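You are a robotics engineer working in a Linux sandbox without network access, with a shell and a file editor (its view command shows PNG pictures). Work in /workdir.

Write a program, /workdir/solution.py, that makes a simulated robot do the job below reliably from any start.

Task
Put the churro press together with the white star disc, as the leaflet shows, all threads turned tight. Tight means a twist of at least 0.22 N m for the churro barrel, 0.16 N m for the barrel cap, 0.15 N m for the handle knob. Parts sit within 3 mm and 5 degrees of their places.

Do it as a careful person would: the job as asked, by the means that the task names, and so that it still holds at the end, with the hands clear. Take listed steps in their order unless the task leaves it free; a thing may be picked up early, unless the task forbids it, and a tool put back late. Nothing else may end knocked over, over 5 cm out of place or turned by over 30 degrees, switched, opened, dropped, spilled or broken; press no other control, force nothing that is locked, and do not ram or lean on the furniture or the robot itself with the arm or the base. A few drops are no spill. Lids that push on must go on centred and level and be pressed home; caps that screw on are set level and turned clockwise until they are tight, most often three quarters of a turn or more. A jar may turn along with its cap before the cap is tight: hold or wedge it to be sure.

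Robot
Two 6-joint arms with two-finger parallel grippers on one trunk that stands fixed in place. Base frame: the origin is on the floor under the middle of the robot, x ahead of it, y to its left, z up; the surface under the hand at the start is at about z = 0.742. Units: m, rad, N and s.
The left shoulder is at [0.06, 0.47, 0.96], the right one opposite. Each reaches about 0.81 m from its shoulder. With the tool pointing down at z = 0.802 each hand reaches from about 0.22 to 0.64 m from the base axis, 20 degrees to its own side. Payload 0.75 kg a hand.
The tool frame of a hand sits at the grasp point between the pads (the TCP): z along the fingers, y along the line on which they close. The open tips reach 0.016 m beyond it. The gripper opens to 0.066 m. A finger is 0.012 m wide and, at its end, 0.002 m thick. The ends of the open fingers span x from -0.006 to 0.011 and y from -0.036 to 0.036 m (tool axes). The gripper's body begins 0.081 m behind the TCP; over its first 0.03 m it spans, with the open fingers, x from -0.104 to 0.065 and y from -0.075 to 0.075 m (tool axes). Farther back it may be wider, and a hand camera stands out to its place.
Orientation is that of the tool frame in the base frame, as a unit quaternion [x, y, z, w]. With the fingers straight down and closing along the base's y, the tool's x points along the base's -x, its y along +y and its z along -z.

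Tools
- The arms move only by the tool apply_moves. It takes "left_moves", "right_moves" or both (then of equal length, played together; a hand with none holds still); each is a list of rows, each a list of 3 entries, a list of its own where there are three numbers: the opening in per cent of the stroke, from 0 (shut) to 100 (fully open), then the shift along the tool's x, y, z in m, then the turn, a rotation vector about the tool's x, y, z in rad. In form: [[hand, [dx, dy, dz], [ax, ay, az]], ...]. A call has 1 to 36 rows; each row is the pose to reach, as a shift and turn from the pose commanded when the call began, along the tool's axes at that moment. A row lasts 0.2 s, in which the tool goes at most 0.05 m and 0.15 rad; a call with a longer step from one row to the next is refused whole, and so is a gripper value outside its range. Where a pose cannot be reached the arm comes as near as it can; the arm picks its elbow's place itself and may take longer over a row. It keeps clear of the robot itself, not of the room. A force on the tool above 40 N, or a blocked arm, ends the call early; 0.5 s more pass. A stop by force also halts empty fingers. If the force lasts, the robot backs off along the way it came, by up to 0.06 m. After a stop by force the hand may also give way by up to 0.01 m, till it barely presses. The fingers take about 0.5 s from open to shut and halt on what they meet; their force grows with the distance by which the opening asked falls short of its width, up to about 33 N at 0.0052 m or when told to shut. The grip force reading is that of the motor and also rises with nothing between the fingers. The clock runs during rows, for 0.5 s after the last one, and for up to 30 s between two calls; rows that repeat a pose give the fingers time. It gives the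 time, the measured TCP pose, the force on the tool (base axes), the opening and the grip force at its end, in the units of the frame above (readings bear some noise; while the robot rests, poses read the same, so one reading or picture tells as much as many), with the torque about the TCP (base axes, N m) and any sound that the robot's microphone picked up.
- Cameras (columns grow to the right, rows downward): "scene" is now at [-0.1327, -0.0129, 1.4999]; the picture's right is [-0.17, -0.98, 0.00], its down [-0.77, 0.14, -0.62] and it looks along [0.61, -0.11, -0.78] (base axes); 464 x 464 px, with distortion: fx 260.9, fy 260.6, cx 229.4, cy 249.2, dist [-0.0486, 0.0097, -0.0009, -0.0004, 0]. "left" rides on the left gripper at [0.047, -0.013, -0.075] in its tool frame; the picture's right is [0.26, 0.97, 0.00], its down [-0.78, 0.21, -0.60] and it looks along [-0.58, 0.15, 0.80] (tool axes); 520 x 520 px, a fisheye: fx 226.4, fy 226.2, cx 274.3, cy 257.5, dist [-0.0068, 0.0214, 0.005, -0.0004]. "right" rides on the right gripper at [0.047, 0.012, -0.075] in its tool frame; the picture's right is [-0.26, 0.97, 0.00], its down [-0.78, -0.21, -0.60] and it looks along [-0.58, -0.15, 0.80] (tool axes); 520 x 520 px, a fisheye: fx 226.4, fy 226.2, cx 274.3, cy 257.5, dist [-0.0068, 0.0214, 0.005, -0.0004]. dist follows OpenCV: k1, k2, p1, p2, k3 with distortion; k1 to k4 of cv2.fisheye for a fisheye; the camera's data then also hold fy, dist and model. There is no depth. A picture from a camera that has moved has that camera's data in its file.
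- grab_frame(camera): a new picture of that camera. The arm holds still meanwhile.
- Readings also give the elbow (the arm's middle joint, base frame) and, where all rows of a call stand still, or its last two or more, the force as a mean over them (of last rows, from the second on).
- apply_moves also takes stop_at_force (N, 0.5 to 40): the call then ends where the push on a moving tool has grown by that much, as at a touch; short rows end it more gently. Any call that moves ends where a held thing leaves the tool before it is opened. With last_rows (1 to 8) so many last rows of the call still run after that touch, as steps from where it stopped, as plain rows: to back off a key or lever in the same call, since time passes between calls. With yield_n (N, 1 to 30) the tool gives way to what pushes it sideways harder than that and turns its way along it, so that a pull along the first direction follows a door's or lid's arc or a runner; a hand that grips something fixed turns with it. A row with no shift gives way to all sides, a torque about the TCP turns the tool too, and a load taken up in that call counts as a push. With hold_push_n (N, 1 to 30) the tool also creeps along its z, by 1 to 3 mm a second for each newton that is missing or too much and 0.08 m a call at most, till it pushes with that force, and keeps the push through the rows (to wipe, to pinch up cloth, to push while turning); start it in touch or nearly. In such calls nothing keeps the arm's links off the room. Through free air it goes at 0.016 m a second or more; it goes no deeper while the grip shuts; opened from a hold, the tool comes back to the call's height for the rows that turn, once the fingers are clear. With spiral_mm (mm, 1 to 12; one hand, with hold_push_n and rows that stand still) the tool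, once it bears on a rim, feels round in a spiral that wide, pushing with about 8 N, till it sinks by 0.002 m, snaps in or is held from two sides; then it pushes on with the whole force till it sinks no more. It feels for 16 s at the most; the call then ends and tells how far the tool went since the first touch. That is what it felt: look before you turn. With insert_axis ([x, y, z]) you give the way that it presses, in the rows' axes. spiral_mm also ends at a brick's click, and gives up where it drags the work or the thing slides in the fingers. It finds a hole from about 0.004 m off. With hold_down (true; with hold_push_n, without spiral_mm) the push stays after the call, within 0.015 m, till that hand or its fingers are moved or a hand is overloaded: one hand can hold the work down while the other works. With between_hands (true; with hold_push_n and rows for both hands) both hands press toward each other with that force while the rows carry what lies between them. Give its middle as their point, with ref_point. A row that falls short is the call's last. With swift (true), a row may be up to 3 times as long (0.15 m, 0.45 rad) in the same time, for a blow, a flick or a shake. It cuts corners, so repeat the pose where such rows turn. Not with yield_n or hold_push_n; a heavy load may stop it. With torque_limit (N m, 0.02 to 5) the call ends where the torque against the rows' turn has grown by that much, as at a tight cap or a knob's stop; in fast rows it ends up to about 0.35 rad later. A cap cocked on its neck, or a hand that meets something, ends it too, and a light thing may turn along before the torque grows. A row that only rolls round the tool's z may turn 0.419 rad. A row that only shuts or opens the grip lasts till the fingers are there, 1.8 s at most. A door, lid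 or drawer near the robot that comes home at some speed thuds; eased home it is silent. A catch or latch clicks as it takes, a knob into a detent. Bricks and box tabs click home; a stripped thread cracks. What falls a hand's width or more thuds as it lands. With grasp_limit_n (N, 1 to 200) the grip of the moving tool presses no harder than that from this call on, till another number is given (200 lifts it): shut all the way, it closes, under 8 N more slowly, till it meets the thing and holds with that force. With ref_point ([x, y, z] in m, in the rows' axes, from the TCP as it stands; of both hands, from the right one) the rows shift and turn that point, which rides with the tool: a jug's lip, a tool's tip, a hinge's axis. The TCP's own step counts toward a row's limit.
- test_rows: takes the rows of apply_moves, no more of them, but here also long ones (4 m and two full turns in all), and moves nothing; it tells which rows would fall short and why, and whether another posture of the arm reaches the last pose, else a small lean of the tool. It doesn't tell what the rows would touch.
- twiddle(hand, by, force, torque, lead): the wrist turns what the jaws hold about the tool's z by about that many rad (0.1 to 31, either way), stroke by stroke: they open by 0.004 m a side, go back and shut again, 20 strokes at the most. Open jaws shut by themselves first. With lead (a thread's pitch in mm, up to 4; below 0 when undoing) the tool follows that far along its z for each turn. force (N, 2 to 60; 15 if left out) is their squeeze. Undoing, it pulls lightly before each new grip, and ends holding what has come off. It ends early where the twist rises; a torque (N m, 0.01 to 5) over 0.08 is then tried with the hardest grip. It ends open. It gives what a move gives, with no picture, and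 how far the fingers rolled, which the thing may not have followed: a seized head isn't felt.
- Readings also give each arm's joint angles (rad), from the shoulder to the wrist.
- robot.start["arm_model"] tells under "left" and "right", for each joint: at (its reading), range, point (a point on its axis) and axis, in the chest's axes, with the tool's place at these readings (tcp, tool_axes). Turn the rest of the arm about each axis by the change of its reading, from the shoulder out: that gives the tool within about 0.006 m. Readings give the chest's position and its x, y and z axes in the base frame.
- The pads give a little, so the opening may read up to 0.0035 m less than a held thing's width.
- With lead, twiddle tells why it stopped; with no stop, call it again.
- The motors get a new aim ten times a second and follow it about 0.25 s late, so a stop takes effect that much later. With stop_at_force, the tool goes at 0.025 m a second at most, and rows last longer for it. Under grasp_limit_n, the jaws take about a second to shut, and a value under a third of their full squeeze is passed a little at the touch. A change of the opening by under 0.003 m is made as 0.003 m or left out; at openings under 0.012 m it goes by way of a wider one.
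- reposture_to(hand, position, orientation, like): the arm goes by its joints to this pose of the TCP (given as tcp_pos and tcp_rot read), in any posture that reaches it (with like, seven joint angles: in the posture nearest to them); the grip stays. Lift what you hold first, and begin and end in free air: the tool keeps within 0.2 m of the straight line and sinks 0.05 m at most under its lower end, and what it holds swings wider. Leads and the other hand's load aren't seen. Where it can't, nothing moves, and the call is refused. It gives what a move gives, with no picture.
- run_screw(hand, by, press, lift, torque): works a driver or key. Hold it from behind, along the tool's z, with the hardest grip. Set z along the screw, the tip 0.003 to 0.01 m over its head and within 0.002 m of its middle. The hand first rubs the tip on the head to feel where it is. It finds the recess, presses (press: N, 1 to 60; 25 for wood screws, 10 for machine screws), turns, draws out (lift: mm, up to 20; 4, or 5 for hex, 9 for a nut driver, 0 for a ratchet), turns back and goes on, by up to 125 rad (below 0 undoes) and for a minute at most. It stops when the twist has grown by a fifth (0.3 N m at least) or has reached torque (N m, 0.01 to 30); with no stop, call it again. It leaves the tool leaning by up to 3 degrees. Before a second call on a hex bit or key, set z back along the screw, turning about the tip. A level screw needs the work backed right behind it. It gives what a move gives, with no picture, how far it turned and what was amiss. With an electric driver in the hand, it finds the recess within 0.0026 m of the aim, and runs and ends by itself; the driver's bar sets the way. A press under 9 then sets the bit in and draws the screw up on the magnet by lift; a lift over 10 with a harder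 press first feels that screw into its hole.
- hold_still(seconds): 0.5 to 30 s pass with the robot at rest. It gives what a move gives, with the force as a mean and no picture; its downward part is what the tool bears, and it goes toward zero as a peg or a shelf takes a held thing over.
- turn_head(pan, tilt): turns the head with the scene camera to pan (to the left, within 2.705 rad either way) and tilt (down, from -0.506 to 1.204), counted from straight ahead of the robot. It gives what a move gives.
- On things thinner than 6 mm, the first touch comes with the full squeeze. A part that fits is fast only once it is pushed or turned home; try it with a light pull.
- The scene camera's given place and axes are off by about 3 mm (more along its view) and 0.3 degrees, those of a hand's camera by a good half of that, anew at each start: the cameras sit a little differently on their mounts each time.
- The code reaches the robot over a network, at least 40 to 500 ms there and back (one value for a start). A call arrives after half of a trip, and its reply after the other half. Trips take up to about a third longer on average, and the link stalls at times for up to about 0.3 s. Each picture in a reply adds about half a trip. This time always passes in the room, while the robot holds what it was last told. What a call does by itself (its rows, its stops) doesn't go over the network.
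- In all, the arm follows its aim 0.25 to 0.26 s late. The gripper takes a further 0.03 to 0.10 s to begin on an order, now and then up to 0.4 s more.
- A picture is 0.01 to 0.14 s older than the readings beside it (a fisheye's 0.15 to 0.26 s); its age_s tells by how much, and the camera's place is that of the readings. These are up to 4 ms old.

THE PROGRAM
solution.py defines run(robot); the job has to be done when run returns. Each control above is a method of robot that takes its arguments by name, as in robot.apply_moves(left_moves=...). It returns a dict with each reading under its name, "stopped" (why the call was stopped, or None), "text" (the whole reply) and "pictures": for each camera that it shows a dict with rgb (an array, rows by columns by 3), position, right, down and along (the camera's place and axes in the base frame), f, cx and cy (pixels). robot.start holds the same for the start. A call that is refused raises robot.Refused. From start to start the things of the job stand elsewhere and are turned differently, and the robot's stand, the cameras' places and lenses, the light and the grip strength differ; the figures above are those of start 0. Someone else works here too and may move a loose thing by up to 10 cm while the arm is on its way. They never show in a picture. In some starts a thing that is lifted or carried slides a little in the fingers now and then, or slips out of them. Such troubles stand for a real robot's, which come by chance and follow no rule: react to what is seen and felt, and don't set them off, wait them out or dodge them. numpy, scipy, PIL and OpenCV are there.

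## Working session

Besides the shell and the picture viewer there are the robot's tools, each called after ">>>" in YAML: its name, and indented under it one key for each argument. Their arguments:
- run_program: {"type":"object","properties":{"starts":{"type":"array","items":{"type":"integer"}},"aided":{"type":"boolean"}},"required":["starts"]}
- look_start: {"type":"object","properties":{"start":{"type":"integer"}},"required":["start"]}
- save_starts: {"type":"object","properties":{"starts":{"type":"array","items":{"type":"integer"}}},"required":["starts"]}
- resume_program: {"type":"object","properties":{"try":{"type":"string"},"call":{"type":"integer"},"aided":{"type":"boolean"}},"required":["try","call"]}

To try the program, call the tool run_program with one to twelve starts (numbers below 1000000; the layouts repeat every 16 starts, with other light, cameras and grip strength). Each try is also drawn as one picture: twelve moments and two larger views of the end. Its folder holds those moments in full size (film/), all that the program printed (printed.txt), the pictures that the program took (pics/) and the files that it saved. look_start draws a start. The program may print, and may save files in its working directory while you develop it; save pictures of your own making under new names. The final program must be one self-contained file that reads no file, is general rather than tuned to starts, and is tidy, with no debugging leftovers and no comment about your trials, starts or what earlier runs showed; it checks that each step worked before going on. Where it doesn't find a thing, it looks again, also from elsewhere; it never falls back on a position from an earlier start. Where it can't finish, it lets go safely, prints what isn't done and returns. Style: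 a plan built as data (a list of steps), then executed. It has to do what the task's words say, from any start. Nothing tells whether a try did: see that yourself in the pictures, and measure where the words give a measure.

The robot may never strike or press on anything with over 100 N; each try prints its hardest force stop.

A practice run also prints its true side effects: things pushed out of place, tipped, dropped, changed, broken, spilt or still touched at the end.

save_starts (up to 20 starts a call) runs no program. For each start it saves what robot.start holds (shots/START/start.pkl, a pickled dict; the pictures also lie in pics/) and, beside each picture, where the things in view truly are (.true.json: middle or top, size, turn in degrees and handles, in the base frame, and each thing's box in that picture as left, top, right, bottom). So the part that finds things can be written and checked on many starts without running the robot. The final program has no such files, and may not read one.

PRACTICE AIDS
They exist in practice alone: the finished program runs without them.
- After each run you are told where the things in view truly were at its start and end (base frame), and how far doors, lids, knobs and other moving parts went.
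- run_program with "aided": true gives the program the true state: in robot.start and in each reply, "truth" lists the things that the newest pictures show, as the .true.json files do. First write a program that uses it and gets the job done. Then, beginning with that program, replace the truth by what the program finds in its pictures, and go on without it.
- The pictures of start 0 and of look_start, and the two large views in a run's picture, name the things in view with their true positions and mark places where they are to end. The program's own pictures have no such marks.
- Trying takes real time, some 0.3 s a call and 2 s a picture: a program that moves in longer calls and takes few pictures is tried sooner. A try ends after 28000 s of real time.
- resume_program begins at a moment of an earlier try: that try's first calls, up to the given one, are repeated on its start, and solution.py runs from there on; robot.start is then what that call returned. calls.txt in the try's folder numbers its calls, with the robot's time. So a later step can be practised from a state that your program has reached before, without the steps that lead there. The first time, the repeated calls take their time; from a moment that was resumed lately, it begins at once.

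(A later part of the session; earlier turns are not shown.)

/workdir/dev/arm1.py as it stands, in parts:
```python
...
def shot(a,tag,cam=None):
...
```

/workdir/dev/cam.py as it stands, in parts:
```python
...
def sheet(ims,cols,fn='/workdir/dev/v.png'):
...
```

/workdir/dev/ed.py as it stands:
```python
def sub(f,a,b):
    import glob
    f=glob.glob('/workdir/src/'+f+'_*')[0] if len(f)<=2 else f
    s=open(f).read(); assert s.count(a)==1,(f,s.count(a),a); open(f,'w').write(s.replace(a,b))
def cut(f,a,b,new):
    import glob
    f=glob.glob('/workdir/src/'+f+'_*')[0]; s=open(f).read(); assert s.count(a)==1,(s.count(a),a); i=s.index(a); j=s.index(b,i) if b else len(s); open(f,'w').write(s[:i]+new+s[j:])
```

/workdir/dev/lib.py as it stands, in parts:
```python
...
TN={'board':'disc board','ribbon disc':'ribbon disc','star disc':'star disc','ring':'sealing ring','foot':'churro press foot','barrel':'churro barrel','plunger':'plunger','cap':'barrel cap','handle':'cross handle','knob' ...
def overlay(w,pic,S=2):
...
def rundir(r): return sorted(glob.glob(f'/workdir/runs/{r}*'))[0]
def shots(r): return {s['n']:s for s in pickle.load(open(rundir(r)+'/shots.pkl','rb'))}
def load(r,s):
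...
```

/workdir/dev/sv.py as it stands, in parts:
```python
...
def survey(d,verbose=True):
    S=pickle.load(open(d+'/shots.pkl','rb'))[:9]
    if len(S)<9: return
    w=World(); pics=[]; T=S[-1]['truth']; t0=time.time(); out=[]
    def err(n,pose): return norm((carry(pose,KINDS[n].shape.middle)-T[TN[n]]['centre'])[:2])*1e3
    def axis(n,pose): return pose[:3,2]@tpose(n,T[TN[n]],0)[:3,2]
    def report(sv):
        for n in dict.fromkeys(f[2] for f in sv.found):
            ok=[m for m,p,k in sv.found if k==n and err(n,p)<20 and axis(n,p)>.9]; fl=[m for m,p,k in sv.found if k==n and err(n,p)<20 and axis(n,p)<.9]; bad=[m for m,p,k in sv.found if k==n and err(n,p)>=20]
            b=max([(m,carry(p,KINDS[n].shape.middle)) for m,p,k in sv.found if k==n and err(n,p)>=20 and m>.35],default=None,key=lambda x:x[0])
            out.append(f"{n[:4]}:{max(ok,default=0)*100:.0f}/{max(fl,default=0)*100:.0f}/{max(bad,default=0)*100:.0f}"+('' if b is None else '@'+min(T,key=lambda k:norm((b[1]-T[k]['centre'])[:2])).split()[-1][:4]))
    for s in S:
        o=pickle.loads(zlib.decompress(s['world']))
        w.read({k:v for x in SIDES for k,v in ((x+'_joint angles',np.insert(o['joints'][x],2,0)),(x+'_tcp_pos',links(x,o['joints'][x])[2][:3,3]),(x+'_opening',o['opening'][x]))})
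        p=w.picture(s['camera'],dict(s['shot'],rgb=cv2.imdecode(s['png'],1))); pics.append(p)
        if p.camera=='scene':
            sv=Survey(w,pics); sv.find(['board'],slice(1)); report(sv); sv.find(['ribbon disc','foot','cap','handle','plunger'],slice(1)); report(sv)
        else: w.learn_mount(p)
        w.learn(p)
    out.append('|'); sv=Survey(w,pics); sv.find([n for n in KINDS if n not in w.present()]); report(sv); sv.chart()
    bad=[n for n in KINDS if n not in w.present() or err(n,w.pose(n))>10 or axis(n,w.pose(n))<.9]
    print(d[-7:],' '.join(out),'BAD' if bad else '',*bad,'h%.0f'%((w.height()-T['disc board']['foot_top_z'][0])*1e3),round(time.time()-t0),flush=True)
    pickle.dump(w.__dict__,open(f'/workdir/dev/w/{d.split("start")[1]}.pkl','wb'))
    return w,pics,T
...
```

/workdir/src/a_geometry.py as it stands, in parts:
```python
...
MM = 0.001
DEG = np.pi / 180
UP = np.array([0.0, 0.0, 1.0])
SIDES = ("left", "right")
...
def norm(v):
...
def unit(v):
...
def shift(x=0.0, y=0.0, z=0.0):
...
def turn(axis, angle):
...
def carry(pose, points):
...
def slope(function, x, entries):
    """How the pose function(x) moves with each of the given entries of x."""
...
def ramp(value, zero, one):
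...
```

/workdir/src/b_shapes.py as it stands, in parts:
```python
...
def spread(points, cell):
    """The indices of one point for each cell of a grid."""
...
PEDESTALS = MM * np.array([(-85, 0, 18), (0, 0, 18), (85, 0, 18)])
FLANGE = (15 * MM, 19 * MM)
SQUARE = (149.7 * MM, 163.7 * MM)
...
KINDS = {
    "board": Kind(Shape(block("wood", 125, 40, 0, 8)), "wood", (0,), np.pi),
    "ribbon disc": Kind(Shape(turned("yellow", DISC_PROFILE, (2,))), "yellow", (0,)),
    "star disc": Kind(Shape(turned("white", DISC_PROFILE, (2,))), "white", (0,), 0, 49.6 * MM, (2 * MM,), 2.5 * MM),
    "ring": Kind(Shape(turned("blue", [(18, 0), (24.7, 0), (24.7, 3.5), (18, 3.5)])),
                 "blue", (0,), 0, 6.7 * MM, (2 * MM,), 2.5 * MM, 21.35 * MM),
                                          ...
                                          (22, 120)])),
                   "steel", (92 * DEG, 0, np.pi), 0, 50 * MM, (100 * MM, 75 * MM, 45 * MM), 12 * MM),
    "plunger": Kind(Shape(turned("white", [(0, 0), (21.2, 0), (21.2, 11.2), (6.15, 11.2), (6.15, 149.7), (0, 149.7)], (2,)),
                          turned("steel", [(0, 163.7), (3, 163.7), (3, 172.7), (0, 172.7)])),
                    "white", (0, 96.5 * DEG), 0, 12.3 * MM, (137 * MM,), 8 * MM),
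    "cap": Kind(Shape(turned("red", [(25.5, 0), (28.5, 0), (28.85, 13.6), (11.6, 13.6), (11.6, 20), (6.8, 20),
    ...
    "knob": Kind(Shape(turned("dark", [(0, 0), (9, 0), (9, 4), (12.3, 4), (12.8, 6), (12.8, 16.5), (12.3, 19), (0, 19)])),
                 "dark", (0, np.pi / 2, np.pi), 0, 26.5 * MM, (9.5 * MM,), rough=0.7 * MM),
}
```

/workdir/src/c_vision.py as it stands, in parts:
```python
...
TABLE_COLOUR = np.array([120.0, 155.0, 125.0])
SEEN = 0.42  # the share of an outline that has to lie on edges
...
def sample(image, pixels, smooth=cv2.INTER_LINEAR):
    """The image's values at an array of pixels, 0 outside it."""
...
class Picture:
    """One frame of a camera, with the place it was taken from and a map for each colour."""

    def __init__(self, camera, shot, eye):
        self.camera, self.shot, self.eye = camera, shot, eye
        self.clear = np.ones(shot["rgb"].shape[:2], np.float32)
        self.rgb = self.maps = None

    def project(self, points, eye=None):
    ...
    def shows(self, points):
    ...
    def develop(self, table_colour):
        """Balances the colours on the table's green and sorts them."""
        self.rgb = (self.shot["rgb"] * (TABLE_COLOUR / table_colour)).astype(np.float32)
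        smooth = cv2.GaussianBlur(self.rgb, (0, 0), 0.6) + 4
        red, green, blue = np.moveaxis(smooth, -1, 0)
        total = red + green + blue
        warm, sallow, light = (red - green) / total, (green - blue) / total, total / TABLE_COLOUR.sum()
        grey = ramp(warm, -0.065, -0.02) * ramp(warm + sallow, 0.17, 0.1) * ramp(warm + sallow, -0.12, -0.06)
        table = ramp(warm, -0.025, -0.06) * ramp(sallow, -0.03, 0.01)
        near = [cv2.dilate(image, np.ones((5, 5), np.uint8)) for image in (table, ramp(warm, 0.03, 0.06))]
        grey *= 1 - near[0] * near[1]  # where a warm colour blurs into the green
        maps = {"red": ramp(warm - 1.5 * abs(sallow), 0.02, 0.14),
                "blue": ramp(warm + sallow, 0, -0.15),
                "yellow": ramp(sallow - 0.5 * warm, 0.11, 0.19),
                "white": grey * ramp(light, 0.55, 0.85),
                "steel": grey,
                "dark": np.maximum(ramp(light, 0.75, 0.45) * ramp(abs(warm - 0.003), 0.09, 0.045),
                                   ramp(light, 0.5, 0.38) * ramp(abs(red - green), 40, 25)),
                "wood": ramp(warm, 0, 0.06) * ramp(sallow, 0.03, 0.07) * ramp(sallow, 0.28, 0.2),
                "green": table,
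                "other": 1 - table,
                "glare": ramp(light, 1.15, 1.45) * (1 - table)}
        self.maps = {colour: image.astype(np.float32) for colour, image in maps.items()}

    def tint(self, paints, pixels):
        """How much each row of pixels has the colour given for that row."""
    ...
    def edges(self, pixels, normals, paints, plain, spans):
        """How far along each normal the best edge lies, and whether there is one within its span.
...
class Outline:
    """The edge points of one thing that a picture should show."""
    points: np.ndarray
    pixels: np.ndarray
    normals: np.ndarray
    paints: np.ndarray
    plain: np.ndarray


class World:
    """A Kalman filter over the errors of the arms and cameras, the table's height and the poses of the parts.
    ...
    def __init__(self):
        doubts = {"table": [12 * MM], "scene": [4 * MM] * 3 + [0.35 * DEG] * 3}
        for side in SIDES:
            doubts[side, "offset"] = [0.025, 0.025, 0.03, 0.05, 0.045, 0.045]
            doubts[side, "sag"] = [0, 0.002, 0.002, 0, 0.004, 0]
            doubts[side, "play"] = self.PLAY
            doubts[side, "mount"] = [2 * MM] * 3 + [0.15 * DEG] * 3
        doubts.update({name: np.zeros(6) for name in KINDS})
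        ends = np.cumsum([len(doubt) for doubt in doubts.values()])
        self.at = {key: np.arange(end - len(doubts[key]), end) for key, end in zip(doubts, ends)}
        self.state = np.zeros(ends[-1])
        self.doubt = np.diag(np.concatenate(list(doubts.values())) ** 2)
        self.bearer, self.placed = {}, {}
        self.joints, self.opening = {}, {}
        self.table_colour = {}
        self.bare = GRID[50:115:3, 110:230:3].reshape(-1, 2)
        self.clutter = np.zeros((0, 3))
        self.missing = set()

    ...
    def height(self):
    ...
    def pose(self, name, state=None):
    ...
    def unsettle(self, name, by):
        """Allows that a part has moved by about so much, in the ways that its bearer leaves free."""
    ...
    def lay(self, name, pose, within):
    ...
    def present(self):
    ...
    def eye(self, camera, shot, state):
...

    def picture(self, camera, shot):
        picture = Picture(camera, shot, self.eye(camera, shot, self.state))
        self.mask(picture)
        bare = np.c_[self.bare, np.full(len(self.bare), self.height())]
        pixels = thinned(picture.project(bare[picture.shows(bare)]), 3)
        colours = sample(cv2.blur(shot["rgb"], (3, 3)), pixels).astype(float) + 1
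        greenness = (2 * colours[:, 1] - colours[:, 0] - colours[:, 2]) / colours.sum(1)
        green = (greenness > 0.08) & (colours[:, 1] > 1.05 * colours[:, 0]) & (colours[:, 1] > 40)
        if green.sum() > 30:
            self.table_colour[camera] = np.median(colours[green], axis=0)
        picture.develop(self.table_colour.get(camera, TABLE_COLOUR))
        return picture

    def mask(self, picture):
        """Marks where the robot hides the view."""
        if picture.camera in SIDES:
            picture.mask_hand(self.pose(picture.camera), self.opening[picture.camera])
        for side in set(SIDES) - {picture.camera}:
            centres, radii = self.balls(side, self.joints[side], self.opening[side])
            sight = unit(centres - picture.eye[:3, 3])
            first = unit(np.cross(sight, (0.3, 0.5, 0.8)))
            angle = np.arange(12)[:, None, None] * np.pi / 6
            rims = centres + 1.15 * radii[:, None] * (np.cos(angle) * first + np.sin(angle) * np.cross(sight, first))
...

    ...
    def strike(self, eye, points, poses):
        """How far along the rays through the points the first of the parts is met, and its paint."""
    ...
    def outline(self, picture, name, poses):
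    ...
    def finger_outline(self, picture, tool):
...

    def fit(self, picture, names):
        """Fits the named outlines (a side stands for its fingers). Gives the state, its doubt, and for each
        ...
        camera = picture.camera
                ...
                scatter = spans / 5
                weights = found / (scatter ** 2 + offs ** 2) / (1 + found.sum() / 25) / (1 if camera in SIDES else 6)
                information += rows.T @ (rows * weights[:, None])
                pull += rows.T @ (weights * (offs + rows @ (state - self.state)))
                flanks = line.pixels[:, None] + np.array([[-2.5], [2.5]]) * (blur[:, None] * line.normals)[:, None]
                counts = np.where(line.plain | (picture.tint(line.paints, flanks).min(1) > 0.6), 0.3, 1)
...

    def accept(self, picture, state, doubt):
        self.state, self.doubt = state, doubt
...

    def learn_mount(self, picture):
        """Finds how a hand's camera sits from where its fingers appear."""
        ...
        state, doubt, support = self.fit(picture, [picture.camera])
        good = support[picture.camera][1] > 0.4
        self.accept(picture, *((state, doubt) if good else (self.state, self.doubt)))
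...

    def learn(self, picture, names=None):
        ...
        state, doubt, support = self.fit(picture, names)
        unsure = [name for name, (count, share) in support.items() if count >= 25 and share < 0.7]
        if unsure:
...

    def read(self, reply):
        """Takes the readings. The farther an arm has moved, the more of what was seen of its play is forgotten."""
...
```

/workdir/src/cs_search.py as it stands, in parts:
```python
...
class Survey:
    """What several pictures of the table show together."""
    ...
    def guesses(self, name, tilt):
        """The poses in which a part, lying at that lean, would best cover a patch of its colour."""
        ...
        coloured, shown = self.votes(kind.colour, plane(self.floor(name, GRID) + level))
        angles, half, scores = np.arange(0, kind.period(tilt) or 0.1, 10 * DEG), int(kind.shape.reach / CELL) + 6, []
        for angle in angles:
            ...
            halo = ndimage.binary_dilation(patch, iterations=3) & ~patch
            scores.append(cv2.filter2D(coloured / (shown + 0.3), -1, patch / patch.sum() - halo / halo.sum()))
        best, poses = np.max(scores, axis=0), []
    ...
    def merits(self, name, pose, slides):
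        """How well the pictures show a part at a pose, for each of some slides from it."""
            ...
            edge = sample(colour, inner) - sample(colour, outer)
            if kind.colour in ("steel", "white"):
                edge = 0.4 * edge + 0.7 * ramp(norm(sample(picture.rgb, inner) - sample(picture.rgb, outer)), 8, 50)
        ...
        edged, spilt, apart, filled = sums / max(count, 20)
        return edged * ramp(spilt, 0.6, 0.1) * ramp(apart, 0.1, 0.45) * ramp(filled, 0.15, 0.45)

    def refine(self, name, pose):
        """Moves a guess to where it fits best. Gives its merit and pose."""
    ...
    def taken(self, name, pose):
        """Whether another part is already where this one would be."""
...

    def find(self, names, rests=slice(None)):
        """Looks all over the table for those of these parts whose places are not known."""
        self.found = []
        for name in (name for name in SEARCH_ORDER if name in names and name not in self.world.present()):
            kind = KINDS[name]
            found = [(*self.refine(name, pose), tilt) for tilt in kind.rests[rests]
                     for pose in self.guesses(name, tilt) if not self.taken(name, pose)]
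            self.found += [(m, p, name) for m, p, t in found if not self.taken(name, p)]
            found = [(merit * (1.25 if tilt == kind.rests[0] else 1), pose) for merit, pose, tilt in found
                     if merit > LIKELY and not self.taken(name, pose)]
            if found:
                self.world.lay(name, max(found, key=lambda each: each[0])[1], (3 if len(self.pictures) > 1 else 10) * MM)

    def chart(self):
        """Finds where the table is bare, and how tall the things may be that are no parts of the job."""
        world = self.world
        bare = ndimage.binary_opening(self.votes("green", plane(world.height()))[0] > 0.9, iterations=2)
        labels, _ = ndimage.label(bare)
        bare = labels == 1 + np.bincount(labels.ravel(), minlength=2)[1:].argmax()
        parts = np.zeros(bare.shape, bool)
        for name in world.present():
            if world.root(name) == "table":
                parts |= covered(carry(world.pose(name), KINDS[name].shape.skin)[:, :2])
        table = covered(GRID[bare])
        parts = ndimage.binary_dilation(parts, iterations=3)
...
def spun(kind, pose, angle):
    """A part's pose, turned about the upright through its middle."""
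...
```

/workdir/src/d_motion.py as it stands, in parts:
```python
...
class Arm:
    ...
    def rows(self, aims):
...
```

```bash
cd /workdir/dev; cat > t6.py <<'E'
from sv import *
_l=World.learn
def learn(w,p,names=None):
    r=_l(w,p,names); print('  ',p.camera[0],'h%.1f'%(w.height()*1e3),' '.join(f"{n[:4]}:{v:.2f}"+'[%.0f %.0f]'%tuple((carry(w.pose(n),KINDS[n].shape.middle)-TT[TN[n]]['centre'])[:2]*1e3) for n,v in r.items())); return r
World.learn=learn
for r in sys.argv[1:]:
    TT=list(shots(r).values())[-1]['truth']
    w,pics,T=survey(rundir(r))
sheet([cv2.resize(overlay(w,p,2)[:800,40:1040],None,fx=.6,fy=.6,interpolation=cv2.INTER_AREA) for p in (pics[1],pics[5],pics[6])],3)
E
python t6.py 033_start25 033_start26 033_start29
```

```text
   s h739.2 boar:0.84[3 5] ribb:1.00[-1 6] foot:0.96[-1 7] cap:0.92[-3 8] hand:0.92[-1 5] plun:0.39[-122 222]
   l h732.0 boar:0.94[4 7] ribb:0.77[3 8] foot:0.85[3 4] cap:0.94[3 5] hand:0.98[1 3] plun:0.39[-122 222]
   l h731.4 boar:0.78[5 6] ribb:0.87[4 6] foot:0.88[5 3] cap:0.94[6 4] hand:0.96[3 3] plun:0.20[-122 222]
   l h730.9 boar:0.88[6 5] ribb:0.93[6 6] cap:0.79[7 3] hand:1.00[4 3] plun:0.39[-122 222]
   l h732.0 boar:0.96[6 5] ribb:0.76[6 6] foot:0.86[6 3] cap:0.94[7 3] hand:0.95[4 3]
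   r h731.6 boar:0.88[6 5] ribb:0.66[6 5] foot:0.86[6 2] cap:0.98[7 2] hand:0.97[4 2] plun:0.27[-122 222]
   r h729.5 boar:0.97[4 3] ribb:0.67[4 2] foot:0.77[3 -0] cap:0.87[4 -1] hand:0.94[2 1] plun:0.85[-113 222]
   r h729.4 boar:0.85[4 4] ribb:0.65[5 3] foot:0.98[3 1] cap:0.90[4 1] hand:0.91[2 1]
   r h730.0 boar:0.96[4 2] ribb:0.67[4 2] cap:0.94[4 0] hand:0.96[2 -0] plun:0.43[-114 221]
start25 boar:50/0/12 ribb:80/0/0 foot:82/0/24 cap:84/0/18 hand:81/0/57@hand plun:34/0/36@disc | ring:85/0/0 star:0/0/50@plun barr:68/63/41@barr knob:80/87/63@bar BAD star disc plunger h-5 7
   s h739.8 boar:0.88[7 1] ribb:0.95[1 -2] foot:0.80[1 -2] cap:0.83[0 -2] hand:0.92[1 -1] plun:0.82[2 -1]
   l h738.3 boar:0.93[8 0] ribb:0.96[8 1] foot:0.99[4 -4] hand:0.96[7 -2] plun:0.80[6 -4]
   l h738.7 boar:0.79[9 -2] ribb:0.98[9 -2] hand:0.93[8 -4] plun:0.87[7 -5]
   l h737.9 boar:0.99[10 -3] ribb:1.00[10 -3] cap:0.88[4 -6] hand:0.95[8 -5] plun:0.62[7 -7]
   l h738.9 boar:0.99[11 -3] foot:0.95[6 -8] cap:0.95[4 -6] hand:0.88[9 -5] plun:0.86[8 -7]
   r h741.1 boar:0.89[11 -2] ribb:0.68[11 -2] foot:0.85[7 -7] cap:0.97[5 -5] hand:0.94[10 -4] plun:0.81[8 -5]
   r h740.3 boar:0.98[11 -2] ribb:0.73[11 -3] foot:0.85[7 -8] cap:0.95[5 -5] hand:0.91[10 -4] plun:0.78[8 -6]
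   r h740.6 boar:0.89[11 -1] foot:0.97[7 -6] cap:0.94[6 -3] hand:0.97[10 -3] plun:0.82[8 -4]
   r h740.6 boar:0.96[11 -1] ribb:0.81[11 -1] cap:0.91[6 -3] hand:0.98[10 -3] plun:0.74[8 -3]
start26 boar:76/0/33 ribb:77/0/0 foot:55/0/17 cap:60/0/9 hand:83/0/61@hand plun:87/0/35 | ring:74/0/1 star:99/0/20 barr:75/73/34 knob:60/55/60@post BAD board ribbon disc barrel handle h-4 6
   s h739.2 boar:0.91[17 9] ribb:1.00[12 7] foot:0.99[9 6] cap:0.84[9 5] hand:0.95[9 6] plun:0.80[12 6]
   l h734.3 boar:0.96[13 9] ribb:0.75[12 10] foot:0.86[9 7] cap:0.98[9 4] hand:0.99[9 6] plun:0.88[12 5]
   l h731.1 boar:0.99[8 8] ribb:0.74[8 8] foot:0.88[8 5] hand:0.94[8 4] plun:0.94[13 3]
   l h731.3 boar:0.80[8 7] ribb:0.97[8 8] foot:0.90[8 5] cap:0.90[9 3] hand:0.98[8 4] plun:0.86[13 3]
   l h732.6 boar:0.93[9 7] ribb:0.74[8 8] foot:0.93[8 5] cap:0.94[10 3] hand:0.85[8 4] plun:0.91[13 3]
   r h735.5 boar:0.85[9 8] ribb:0.15[8 9] foot:0.78[9 6] cap:0.92[10 4] hand:0.85[8 5] plun:0.44[21 6]
   r h734.8 boar:0.95[8 7] ribb:0.47[7 7] foot:0.84[7 5] cap:0.95[8 4] hand:0.63[7 5] plun:0.26[20 5]
   r h734.8 boar:0.80[7 7] ribb:0.56[7 7] foot:0.85[7 5] cap:0.94[7 3] hand:0.99[7 4] plun:0.10[19 5]
   r h735.0 boar:0.80[7 7] ribb:0.58[7 7] foot:0.85[7 5] cap:0.90[7 4] hand:0.91[7 4] plun:0.38[19 5]
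start29 boar:63/0/23 ribb:84/0/0 foot:93/0/20 cap:68/0/12 hand:82/0/61@hand plun:92/0/42@disc | ring:46/0/0 star:96/0/0 barr:36/36/14 knob:74/69/32 BAD star disc barrel plunger h-12 6
```

View /workdir/dev/v.png

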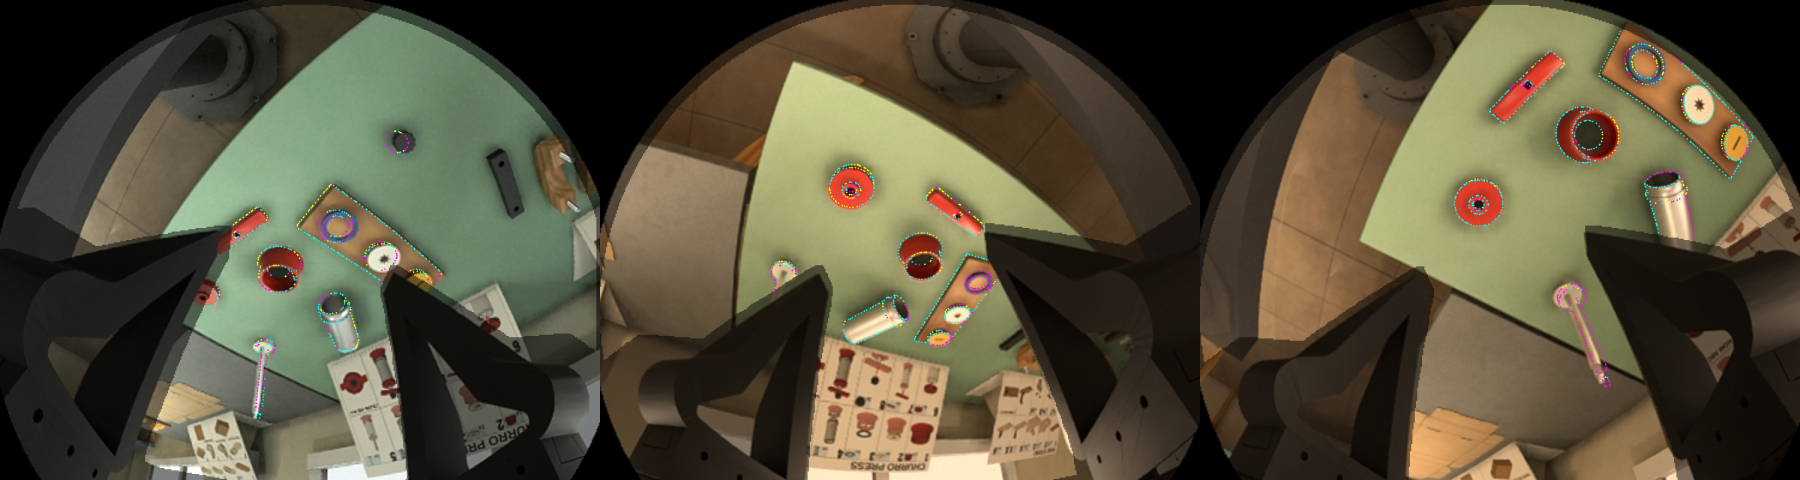

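```bash
cd /workdir/dev; python - <<'E' && python sv.py 032 033 012
from ed import *
cut('c',"    def picture(self, camera, shot):","    def mask(self, picture)",'''    def picture(self, camera, shot):
        picture = Picture(camera, shot, self.eye(camera, shot, self.state), self.readings)
        self.mask(picture)
        bare = np.c_[self.bare, np.full(len(self.bare), self.height())]
        bare = bare[picture.shows(bare)]
        bare = bare[spread(picture.project(bare), 8)]
        hidden = self.strike(picture.eye[:3, 3], bare, {name: self.pose(name) for name in self.present()})[0] < 1.1
        colours = sample(cv2.blur(shot["rgb"], (3, 3)), picture.project(bare[~hidden])).astype(float) + 1
        green = (colours[:, 1] ** 2 > 1.25 * colours[:, 0] * colours[:, 2]) & (colours[:, 1] > 40)
        if green.sum() > 20:
            self.table_colour[camera] = np.median(colours[green], axis=0)
        picture.develop(self.table_colour.get(camera, TABLE_COLOUR))
        return picture

''')
sub('c','''    def __init__(self, camera, shot, eye):
        self.camera, self.shot, self.eye = camera, shot, eye
''','''    def __init__(self, camera, shot, eye, readings):
        self.camera, self.shot, self.eye, self.readings = camera, shot, eye, readings
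''')
sub('c',"        self.joints, self.opening = {}, {}\n","        self.readings, self.joints, self.opening = {}, {}, {}\n")
sub('c','''        for side in SIDES:
            q, at = np.delete(reply''','''        self.readings = {key: value for key, value in reply.items() if key.startswith(SIDES)}
        for side in SIDES:
            q, at = np.delete(reply''')
sub('c','''                information += rows.T @ (rows * weights[:, None])
                pull += rows.T @ (weights * (offs + rows @ (state - self.state)))
''','''                swell = weights @ rows / (weights.sum() + 16 / blur.mean() ** 2)  # blur may widen a whole outline
                weighted = (rows - swell) * weights[:, None]
                information += weighted.T @ rows
                pull += weighted.T @ (offs + rows @ (state - self.state))
''')
cut('cs',"    def find(self","    def chart",'''    def find(self, names, rests=slice(None)):
        """Looks all over the table for those of these parts whose places are not known."""
        self.found = []
        for name in (name for name in names if name not in self.world.present()):
            kind = KINDS[name]
            found = [(*self.refine(name, pose), tilt) for tilt in kind.rests[rests]
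                     for pose in self.guesses(name, tilt) if not self.taken(name, pose)]
            self.found += [(m, p, name) for m, p, t in found if not self.taken(name, p)]
            found = [(merit * (1.35 if tilt == kind.rests[0] else 1), pose) for merit, pose, tilt in found
                     if merit > LIKELY and not self.taken(name, pose)]
            if found:
                self.world.lay(name, max(found, key=lambda each: each[0])[1], (3 if len(self.pictures) > 1 else 10) * MM)

    def study(self):
        """Learns from all pictures in turn. Gives how well they support each part that they should show."""
        now, shares = self.world.readings, {}
        for picture in self.pictures:
            self.world.read(picture.readings)
            for name, share in self.world.learn(picture).items():
                shares.setdefault(name, []).append(share)
        self.world.read(now)
        return {name: np.quantile(each, 0.6) for name, each in shares.items()}

''')
sub('cs','''        angles, half, scores''','''        share = coloured / (shown + 0.3)
        if kind.colour == "dark":
            blobs, _ = ndimage.label(share > 0.7)
            share[ndimage.binary_dilation((blobs > 0) & (np.bincount(blobs.ravel())[blobs] > 90), iterations=3)] = 0
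        angles, half, scores''')
sub('cs',"cv2.filter2D(coloured / (shown + 0.3),","cv2.filter2D(share,")
s=open('sv.py').read()
a=s.index("        if p.camera=='scene':"); b=s.index("    bad=[n for n in KINDS")
s=s[:a]+'''        if p.camera!='scene': w.learn_mount(p)
    sv=Survey(w,pics[:1]); sv.find(SEARCH_ORDER[:5],slice(1))
    sv=Survey(w,pics); sv.study(); sv.study(); sv.find(SEARCH_ORDER); report(sv); out.append('| '+' '.join(f'{v*100:.0f}' for v in sv.study().values())); sv.chart()
    out.append('e%.0f'%err('foot',w.pose('foot')))
'''+s[b:].replace("err(n,w.pose(n))>10","err(n,w.pose(n))>14")
open('sv.py','w').write(s)
E
```

```text
start16 ring:99/0/0 star:102/0/30 plun:94/0/31 barr:56/51/64@post knob:75/79/44@post | 98 92 92 94 97 97 100 88 57 100 e8 BAD barrel h-4 10
start17 ring:99/0/0 star:99/0/36@plun plun:87/0/26 barr:74/71/42@yoke knob:91/90/-0 | 91 82 79 93 96 99 93 87 83 100 e8  h-5 13
start18 ring:99/0/0 star:96/0/43@plun plun:91/0/29 barr:49/50/41@cap knob:81/87/45@yoke | 91 82 89 95 95 95 93 85 67 100 e5 BAD barrel h-3 12
start19 ring:98/0/0 star:97/0/42@plun plun:62/0/35@leaf barr:75/70/47@barr knob:85/89/55@brac | 93 81 91 94 97 97 88 84 85 100 e8  h0 11
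start20 ring:98/0/0 star:95/0/43@plun plun:72/0/27 barr:72/71/47@barr knob:87/88/27 | 98 96 92 93 91 98 100 86 80 100 e8  h-4 12
start22 ring:59/0/0 star:97/0/51@plun plun:94/0/25 barr:58/57/48@knob knob:88/92/44@post | 93 73 86 92 96 100 86 85 72 100 e6  h-8 13
start23 ring:99/0/0 star:100/0/37@plun plun:72/0/24 barr:67/63/37@knob knob:84/87/62@brac | 91 91 86 94 94 100 91 82 82 100 e2  h-8 11
start25 ring:99/0/0 star:99/0/49@plun plun:51/0/21 barr:76/70/40@barr knob:94/93/61@post | 95 82 84 94 96 96 89 76 76 100 e4  h-9 12
start26 ring:87/0/1 star:101/0/40@plun plun:86/0/28 barr:81/76/51@yoke knob:65/62/45@post | 98 90 93 94 96 99 99 84 69 100 e11  h-4 11
start27 ring:99/0/0 star:95/0/39@plun plun:65/0/25 barr:71/70/38@knob knob:74/82/40@brac | 90 84 86 95 93 100 100 84 70 100 e3  h-7 12
start28 ring:98/0/1 star:100/0/40@plun plun:77/0/23 barr:69/65/41@barr knob:88/89/50@post | 88 82 83 94 94 93 91 81 82 100 e2  h-5 12
start29 ring:98/0/0 star:95/0/48@yoke plun:83/0/30 barr:77/72/47@barr knob:88/88/0 | 92 78 90 92 95 97 81 87 81 100 e9  h-13 12
start31 ring:99/0/0 star:96/0/58@yoke plun:51/0/25 barr:57/54/41@hand knob:86/86/62@bar | 93 75 92 93 96 98 88 82 83 100 e4  h-5 12
start14 ring:99/0/0 star:97/0/68@brac plun:42/0/25 barr:66/65/49@post knob:92/94/61@brac | 97 75 86 93 94 100 100 83 78 100 e2  h-10 12
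_start8 ring:0/0/36@ring star:0/0/44@disc plun:8/0/37@plun barr:38/40/40@barr knob:0/0/59@brac | 68 23 84 84 92 66 69 39 50 62 e7 BAD star disc ring barrel plunger knob h-5 13
```

```bash
cd /workdir/dev; python t6.py 012_start8 | cut -c1-200 | sed -n '1,10p'; cat > t7.py <<'E'
from sv import *
for r in ('032_start16','033_start25','012_start14'):
  for s in list(shots(r).values())[1:3]:
    w,p=load(r,s); w.learn(p); T=list(shots(r).values())[8]['truth']; o=[]
    for n in ('wooden post','wooden brace','handle knob','clamp bar'):
        if n not in T: continue
        c=np.array(T[n]['centre'])+(0,0,.008)+np.array([(x,y,0) for x in(-.005,.005) for y in (-.005,.005)])
        if p.shows(c).all(): o.append(f"{n[-4:]} {sample(p.rgb,p.project(c)).mean(0).round()}")
    print(*o)
E
python t7.py
```

```text
   s h739.8 boar:0.84[-3 -6] ribb:0.92[-3 -6] foot:0.97[3 -2] cap:0.83[-3 -3] hand:0.92[-4 -3]
   l h741.3 boar:0.51[-5 -8] ribb:0.09[-4 -7] foot:0.00[2 -3] cap:0.11[-4 -4] hand:0.45[-4 -3]
   l h740.7 boar:0.66[-8 -9] ribb:0.02[-6 -8] cap:0.10[-5 -5] hand:0.24[-6 -4]
   l h741.5 boar:0.66[-14 -9] ribb:0.00[-12 -8] foot:0.05[-2 -3] cap:0.05[-9 -5] hand:0.21[-9 -3]
   l h741.3 boar:0.50[-14 -11] ribb:0.19[-12 -8] foot:0.01[-2 -3] cap:0.04[-10 -5] hand:0.36[-9 -3]
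   r h734.7 boar:0.62[-11 -9] ribb:0.47[-10 -8] foot:0.88[-2 -6] cap:1.00[-9 -6] hand:0.92[-7 -5]
   r h734.5 foot:0.93[-1 -5] hand:0.97[-6 -4]
   r h732.1 boar:0.66[-10 -6] foot:0.82[-1 -6] cap:0.90[-8 -6] hand:0.83[-7 -4]
   r h731.2 boar:0.82[-8 -4] ribb:0.42[-8 -4] foot:0.77[-2 -5] cap:0.95[-8 -4] hand:0.97[-7 -4]
   s h730.6 boar:0.85[-8 -4] ribb:0.92[-8 -4] foot:0.97[-1 -5] cap:0.83[-8 -4] hand:0.90[-6 -4]
knob [136. 150. 143.]  bar [55. 60. 58.]
 bar [51. 55. 52.]
knob [63. 66. 63.]  bar [51. 56. 56.]
knob [53. 56. 55.]  bar [58. 64. 63.]
knob [60. 65. 63.]  bar [58. 62. 61.]
knob [55. 59. 58.]  bar [64. 68. 67.]
```

View /workdir/dev/v.png

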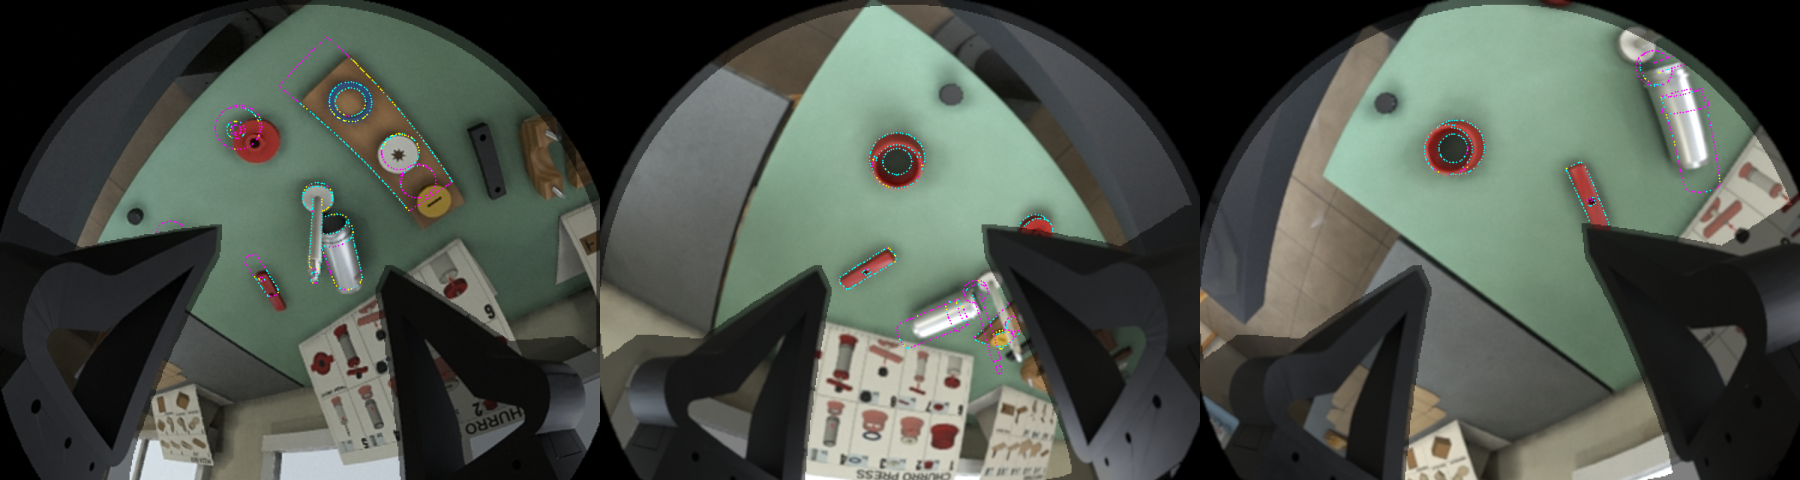

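```bash
cd /workdir/dev; python - <<'E' && python sv.py 032 033 012
from ed import *
cut('c',"    def fit(self, picture, names):","    def accept(self",'''    def tracer(self, picture, names):
        """A function that gives, for any state, the named outlines (a side stands for its fingers)."""
        camera = picture.camera
        entries = self.entries(camera) + list(self.at[camera, "mount"]) if camera in SIDES else self.at["scene"]
        eye_slope = slope(lambda x: self.eye(camera, picture.shot, x), self.state, entries)
        slopes = {name: slope(lambda x: self.pose(name, x), self.state, self.entries(name)) for name in names}

        def trace(state):
            picture.eye = self.eye(camera, picture.shot, state)
            poses = {name: self.pose(name, state) for name in self.present()}
            for name in names:
                pose = self.pose(name, state)
                line = self.finger_outline(picture, pose) if name in SIDES else self.outline(picture, name, poses)
                if len(line.points) >= 10:
                    steep = np.dstack([picture.project(line.points + 1e-5 * axis) - line.pixels for axis in np.eye(3)]) / 1e-5
                    own, eye = (np.dstack([steep, np.cross((line.points - frame[:3, 3])[:, None], steep)])
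                                for frame in (pose, picture.eye))
                    line.motion = own @ slopes[name] - eye @ eye_slope
                    line.blur = np.hypot(1, KINDS.get(name, Kind).rough * norm(steep).mean(1))
                    yield name, line

        return trace

    def guess(self, picture, names):
        """Draws states from the belief and gives the one that best puts the parts on their colours."""
        trace, state, random = self.tracer(picture, names), self.state, np.random.default_rng(0)
        sizes, axes = np.linalg.eigh(self.doubt)
        for width in (1.3, 0.6, 0.3, 0.15):
            draws = (random.normal(size=(800, len(state))) * width * np.sqrt(abs(sizes))) @ axes.T
            draws[0], merits = 0, np.zeros(len(draws))
            for _, line in trace(state):
                some = random.permutation(np.flatnonzero(~line.plain))[:40]
                pixels, normals = line.pixels[some, None] + draws @ line.motion[some].swapaxes(1, 2), line.normals[some, None]
                merits += (picture.tint(line.paints[some], pixels - 2 * normals)
                           - 0.7 * picture.tint(line.paints[some], pixels + (2 + 3 * width) * normals)).sum(0)
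            state = state + draws[merits.argmax()]
        return state

    def fit(self, picture, names, start=None):
        """Fits the named outlines to the edges. Gives the state, its doubt, and the share of each that lies on edges."""
        trace, state = self.tracer(picture, names), self.state if start is None else start
        for narrowing in (1, 0.8, 0.55, 0.35, 0.2, 0.1, 0, 0) if start is None else (0.3, 0.3, 0.2, 0.1, 0, 0):
            information, pull, support = np.zeros_like(self.doubt), np.zeros_like(state), {}
            for name, line in trace(state):
                rows, blur = (line.motion * line.normals[:, :, None]).sum(1), line.blur
                spans = 1.9 * blur + narrowing * np.minimum(2.5 * np.sqrt(abs(((rows @ self.doubt) * rows).sum(1))), 26)
                offs, found = picture.edges(line.pixels, line.normals, line.paints, line.plain, spans)
                found &= ~line.plain | (spans < 4 * blur)
                weights = found / ((spans / 5) ** 2 + offs ** 2) / (1 + found.sum() / 25)
                weights /= 1 if picture.camera in SIDES else 6
                swell = weights @ rows / (weights.sum() + 16 / blur.mean() ** 2)  # blur may widen a whole outline
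                weighted = (rows - swell) * weights[:, None]
                information += weighted.T @ rows
                pull += weighted.T @ (offs + rows @ (state - self.state))
                flanks = line.pixels[:, None] + np.array([[-2.5], [2.5]]) * (blur[:, None] * line.normals)[:, None]
                counts = np.where(line.plain | (picture.tint(line.paints, flanks).min(1) > 0.6), 0.3, 1)
                support[name] = float((found & (abs(offs) < blur)) @ counts / counts.sum())
            doubt = np.linalg.solve(np.eye(len(state)) + self.doubt @ information, self.doubt)
            state = self.state + doubt @ pull
        return state, (doubt + doubt.T) / 2, support

''')
sub('c','''    plain: np.ndarray
''','''    plain: np.ndarray           # which of them have their own colour behind them
    motion: np.ndarray = None   # how their pixels move with the filter's state
    blur: np.ndarray = None     # how many pixels from its edge each may lie
''')
sub('c',"good = support[picture.camera][1] > 0.4","good = support[picture.camera] > SEEN")
cut('c',"        unsure = [name for name, (count","    def read(self, reply)",'''        unsure = [name for name in support if support[name] < 0.7]
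        if unsure:
            trial = copy.copy(self)
            trial.doubt = self.doubt.copy()
            for name in unsure:
                trial.unsettle(name, 5 * MM)
            start, _, freer = max(trial.fit(picture, names), trial.fit(picture, names, trial.guess(picture, names)),
                                  key=lambda each: sum(each[2].values()))
            moved = [name for name in unsure if freer.get(name, 0) > max(support[name] + 0.15, 0.55)]
            for name in moved:
                self.unsettle(name, 5 * MM)
            if moved:
                state, doubt, support = self.fit(picture, names, start)
        if min(support.values(), default=1) < SEEN:
            state, doubt, _ = self.fit(picture, [name for name in support if support[name] >= SEEN], state)
        self.accept(picture, state, doubt)
        return support

''')
E
```

```text
start16 ring:99/0/0 star:102/0/30 plun:94/0/31 barr:56/52/63@post knob:75/77/43@post | 98 92 92 94 97 98 100 88 56 100 e8 BAD barrel h-4 11
start17 ring:99/0/0 star:99/0/36@plun plun:87/0/25 barr:74/71/42@yoke knob:91/90/-0 | 91 82 79 93 96 99 93 87 83 100 e8  h-5 15
start18 ring:99/0/0 star:96/0/43@plun plun:91/0/29 barr:49/50/40@cap knob:81/85/46@yoke | 91 82 89 95 95 95 94 85 70 100 e5 BAD barrel h-3 16
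start19 ring:98/0/0 star:97/0/42@plun plun:61/0/36@leaf barr:74/72/47@barr knob:84/89/54@brac | 94 81 91 94 97 97 88 84 85 100 e8  h0 14
start20 ring:98/0/0 star:95/0/43@plun plun:73/0/27 barr:73/71/47@barr knob:87/88/27 | 98 96 92 93 91 98 100 87 81 100 e8  h-4 14
start22 ring:57/0/0 star:97/0/50@plun plun:94/0/25 barr:58/57/45@knob knob:88/92/48@post | 91 71 87 92 96 100 82 85 71 100 e6  h-6 14
start23 ring:99/0/0 star:100/0/37@plun plun:73/0/24 barr:67/63/37@knob knob:84/87/62@brac | 91 90 86 94 94 100 89 83 82 100 e2  h-8 13
start25 ring:99/0/0 star:98/0/49@plun plun:51/0/21 barr:77/70/40@barr knob:94/93/56@post | 94 82 84 94 96 96 89 76 76 100 e4  h-9 15
start26 ring:88/0/1 star:101/0/40@plun plun:86/0/28 barr:79/77/50@yoke knob:65/62/46@post | 97 90 93 94 96 99 99 83 68 100 e11 BAD barrel h-4 16
start27 ring:99/0/0 star:95/0/40@plun plun:66/0/25 barr:72/71/38@knob knob:73/82/52@brac | 91 84 87 92 95 100 100 84 71 100 e3  h-8 14
start28 ring:98/0/1 star:100/0/40@plun plun:75/0/25 barr:68/64/40@barr knob:88/87/46@post | 89 82 83 94 94 93 90 81 84 100 e2  h-5 14
start29 ring:97/0/0 star:96/0/50@yoke plun:85/0/31 barr:76/72/48@barr knob:88/88/0 | 89 78 90 92 95 96 80 89 81 100 e9  h-12 17
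start31 ring:99/0/0 star:96/0/50@yoke plun:52/0/25 barr:57/54/41@hand knob:87/86/65@bar | 93 69 92 93 96 98 88 82 84 100 e4  h-5 15
start14 ring:99/0/0 star:97/0/69@brac plun:42/0/25 barr:66/65/49@post knob:92/94/60@brac | 97 75 86 93 94 100 100 83 77 100 e2  h-10 15
_start8 ring:99/0/0 star:93/0/44@plun plun:95/0/26 barr:80/77/51@barr knob:45/53/37@post | 99 89 90 93 96 100 100 89 73 100 e8  h-1 15
```

```bash
cd /workdir/dev; cat > t7.py <<'E'
from sv import *
ims=[]
for r,ks,n in (('032_start16',(0,1),'wooden post'),('032_start16',(5,6),'churro barrel'),('032_start18',(5,6,8),'churro barrel'),('012_start14',(0,1),'wooden brace'),('012_start8',(5,),'handle knob')):
  for k in ks:
    s=list(shots(r).values())[k]; w,p=load(r,dict(s)); w.learn(p); T=list(shots(r).values())[8]['truth']
    u=p.project(np.array(T[n]['centre'])); print(n,sample(p.rgb,u[None]).round())
    cr=lambda im:cv2.resize(cv2.getRectSubPix(np.clip(im,0,255).astype(np.uint8),(100,100),tuple(u)),None,fx=2,fy=2)
    ims.append(np.vstack([cr(p.rgb),cr(255*np.dstack([p.maps['steel'],p.maps['green']*.4,p.maps['dark']]))]))
sheet(ims,10)
E
python t7.py
```

```text
wooden post [[96. 80. 66.]]
wooden post [[0. 0. 0.]]
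churro barrel [[160. 173. 157.]]
churro barrel [[213. 234. 224.]]
churro barrel [[172. 187. 179.]]
churro barrel [[168. 179. 171.]]
churro barrel [[175. 188. 178.]]
wooden brace [[121. 108.  99.]]
wooden brace [[0. 0. 0.]]
handle knob [[68. 74. 71.]]
```

View /workdir/dev/v.png

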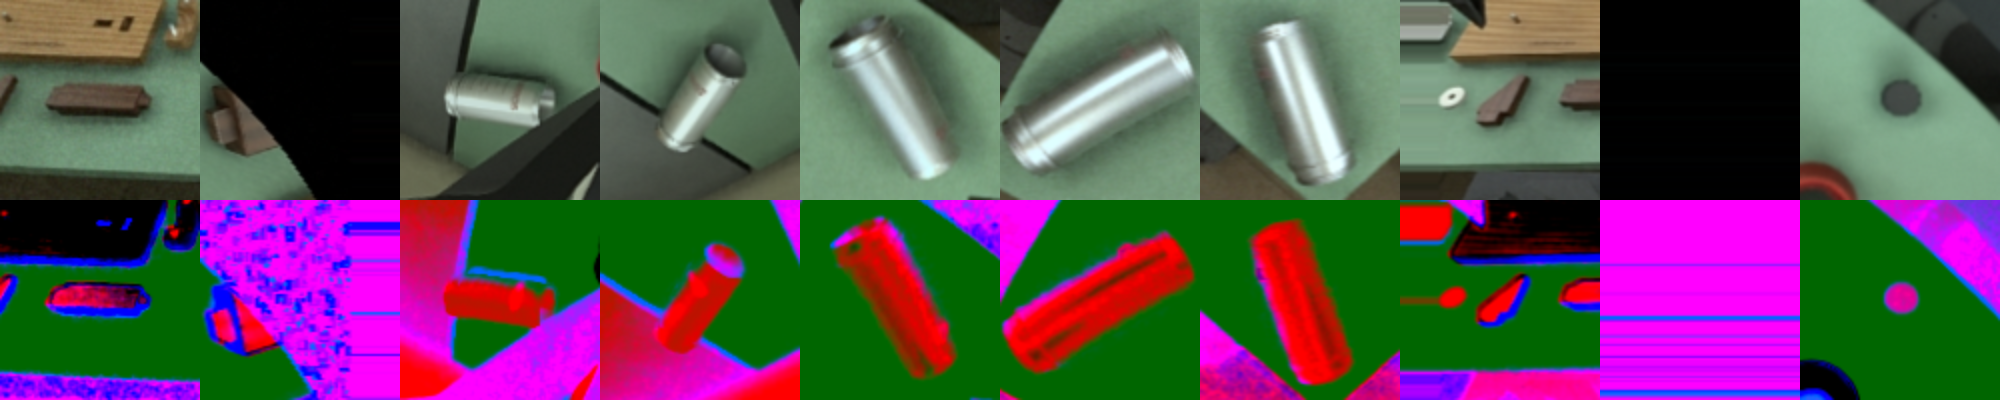

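```bash
cd /workdir/dev; python - <<'E' && python sv.py 032 033 012
from ed import *
sub('c','''        grey *= 1 - near[0] * near[1]  # where''','''        grey *= ramp(warm, 0.045, 0.025) * (1 - near[0] * near[1])  # not where''')
sub('c','''                "other": 1 - table,
''','''                "other": 1 - table,
                "bright": grey * ramp(light, 0.8, 1.0),
                "black": grey * ramp(light, 0.8, 0.6),
''')
sub('b','''"steel", (92 * DEG''','''"bright", (92 * DEG''')
sub('b','''"white", (0, 96.5''','''"bright", (0, 96.5''')
sub('b','''(2,))), "white", (0,)''','''(2,))), "bright", (0,)''')
sub('b','''"dark", (0, np.pi / 2''','''"black", (0, np.pi / 2''')
sub('cs','kind.colour == "dark"','kind.colour == "black"')
sub('cs','kind.colour in ("steel", "white")','kind.colour == "bright"')
sub('cs','''ramp(filled, 0.15, 0.45)''','''ramp(filled, 0.1, 0.35)''')
sub('cs','''        return edged * ramp(spilt''','''        edged *= 1 if len(views) >= min(len(self.pictures), 2) else 0.5
        return edged * ramp(spilt''')
sub('cs','''    def chart(self):''','''    def orient(self, name):
        """Turns the barrel end for end if the pictures show the band of its flange near the other end."""
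        world, pose = self.world, self.world.pose(name)
        other = pose @ shift(z=KINDS[name].shape.height) @ turn("x", np.pi)
        angle, height = np.meshgrid(np.arange(0, 6.28, 0.15), np.linspace(*FLANGE, 7), indexing="ij")
        outward = np.dstack([np.cos(angle), np.sin(angle), 0 * angle])

        def banding(way):
            points, total = carry(way, 26.5 * MM * outward + height[..., None] * UP), 0
            for picture in self.pictures:
                sight = picture.eye[:3, 3] - points
                facing = (unit(sight) * (outward @ way[:3, :3].T)).sum(-1) > 0.5
                rows = (facing & picture.shows(points)).all(1)
                total += norm(np.diff(sample(picture.rgb, picture.project(points[rows])), 2, axis=1)).sum()
            return total

        self.ratio = banding(pose) / banding(other)
        if banding(other) > banding(pose):
            world.lay(name, spun(KINDS[name], pose, np.pi) if abs(pose[2, 2]) < 0.5 else other, 2 * MM)

    def chart(self):''')
sub('b','FLANGE = (15 * MM, 19 * MM)','FLANGE = (13 * MM, 22 * MM)')
s=open('sv.py').read()
s=s.replace("; sv.chart()","; sv.orient('barrel'); out.append('fl%.1f'%sv.ratio); sv.chart()")
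open('sv.py','w').write(s)
E
```

```text
start16 ring:99/0/0 star:108/0/45@plun plun:94/0/34 barr:72/70/71@yoke knob:35/43/18 | 96 90 91 93 96 98 100 88 82 100 fl2.9 e8  h-4 11
start17 ring:99/0/0 star:107/0/49@plun plun:86/0/30 barr:64/62/53@foot knob:50/48/56@bar | 91 84 79 93 96 99 92 87 84 100 fl7.4 e7  h-5 17
start18 ring:99/0/0 star:105/0/88@yoke plun:91/0/30 barr:47/48/60@cap knob:32/35/43@bar | 90 82 89 95 95 96 94 81 70 53 fl0.5 e5 BAD barrel knob h-3 15
start19 ring:98/0/0 star:106/0/49@plun plun:72/0/39@leaf barr:69/66/51@leaf knob:76/73/20 | 93 78 91 94 97 97 89 84 85 100 fl7.1 e8  h-1 14
start20 ring:98/0/0 star:105/0/53@plun plun:72/0/31 barr:68/66/60@yoke knob:60/63/4 | 98 96 92 93 91 98 100 87 84 100 fl6.8 e7  h-4 15
start22 ring:76/0/0 star:105/0/58@plun plun:95/0/32 barr:53/53/59@knob knob:49/54/11 | 90 71 87 92 96 100 80 83 66 100 fl2.4 e6 BAD barrel h-6 15
start23 ring:99/0/0 star:107/0/50@plun plun:80/0/33 barr:62/58/50@knob knob:50/54/52@bar | 90 86 86 94 93 100 89 83 83 76 fl3.1 e2 BAD knob h-8 14
start25 ring:99/0/0 star:106/0/51@plun plun:56/0/23 barr:65/61/60@yoke knob:77/73/58@bar | 94 82 84 94 96 96 89 77 73 100 fl12.3 e4  h-9 16
start26 ring:95/0/2 star:108/0/50@plun plun:86/0/35 barr:79/75/69@yoke knob:47/48/0 | 97 87 95 94 96 99 99 84 67 100 fl1.7 e11 BAD barrel h-4 16
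start27 ring:99/0/0 star:106/0/56@plun plun:70/0/31 barr:67/68/62@yoke knob:41/48/4 | 90 82 86 91 95 100 100 85 66 100 fl0.1 e3  h-8 15
start28 ring:98/0/2 star:108/0/67@yoke plun:86/0/30 barr:62/58/48@barr knob:62/59/70@bar | 88 80 83 94 94 94 94 81 85 63 fl4.1 e2 BAD knob h-5 15
start29 ring:99/0/0 star:103/0/50@plun plun:84/0/34 barr:69/66/64@yoke knob:64/66/15 | 94 80 90 92 95 96 80 88 80 100 fl14.2 e9  h-12 16
start31 ring:98/0/0 star:106/0/58@yoke plun:82/0/33 barr:50/49/57@hand knob:68/69/36@disc | 92 73 92 94 95 96 89 82 64 100 fl0.5 e4 BAD barrel h-3 16
start14 ring:99/0/0 star:106/0/55@plun plun:79/0/30 barr:61/60/48@cap knob:64/65/4 | 97 75 86 93 95 100 100 79 78 100 fl7.5 e2  h-10 15
_start8 ring:99/0/0 star:104/0/52@plun plun:96/0/31 barr:74/72/46@barr knob:34/42/54@bar | 99 89 89 93 95 100 100 88 74 49 fl5.6 e8 BAD knob h-2 17
```

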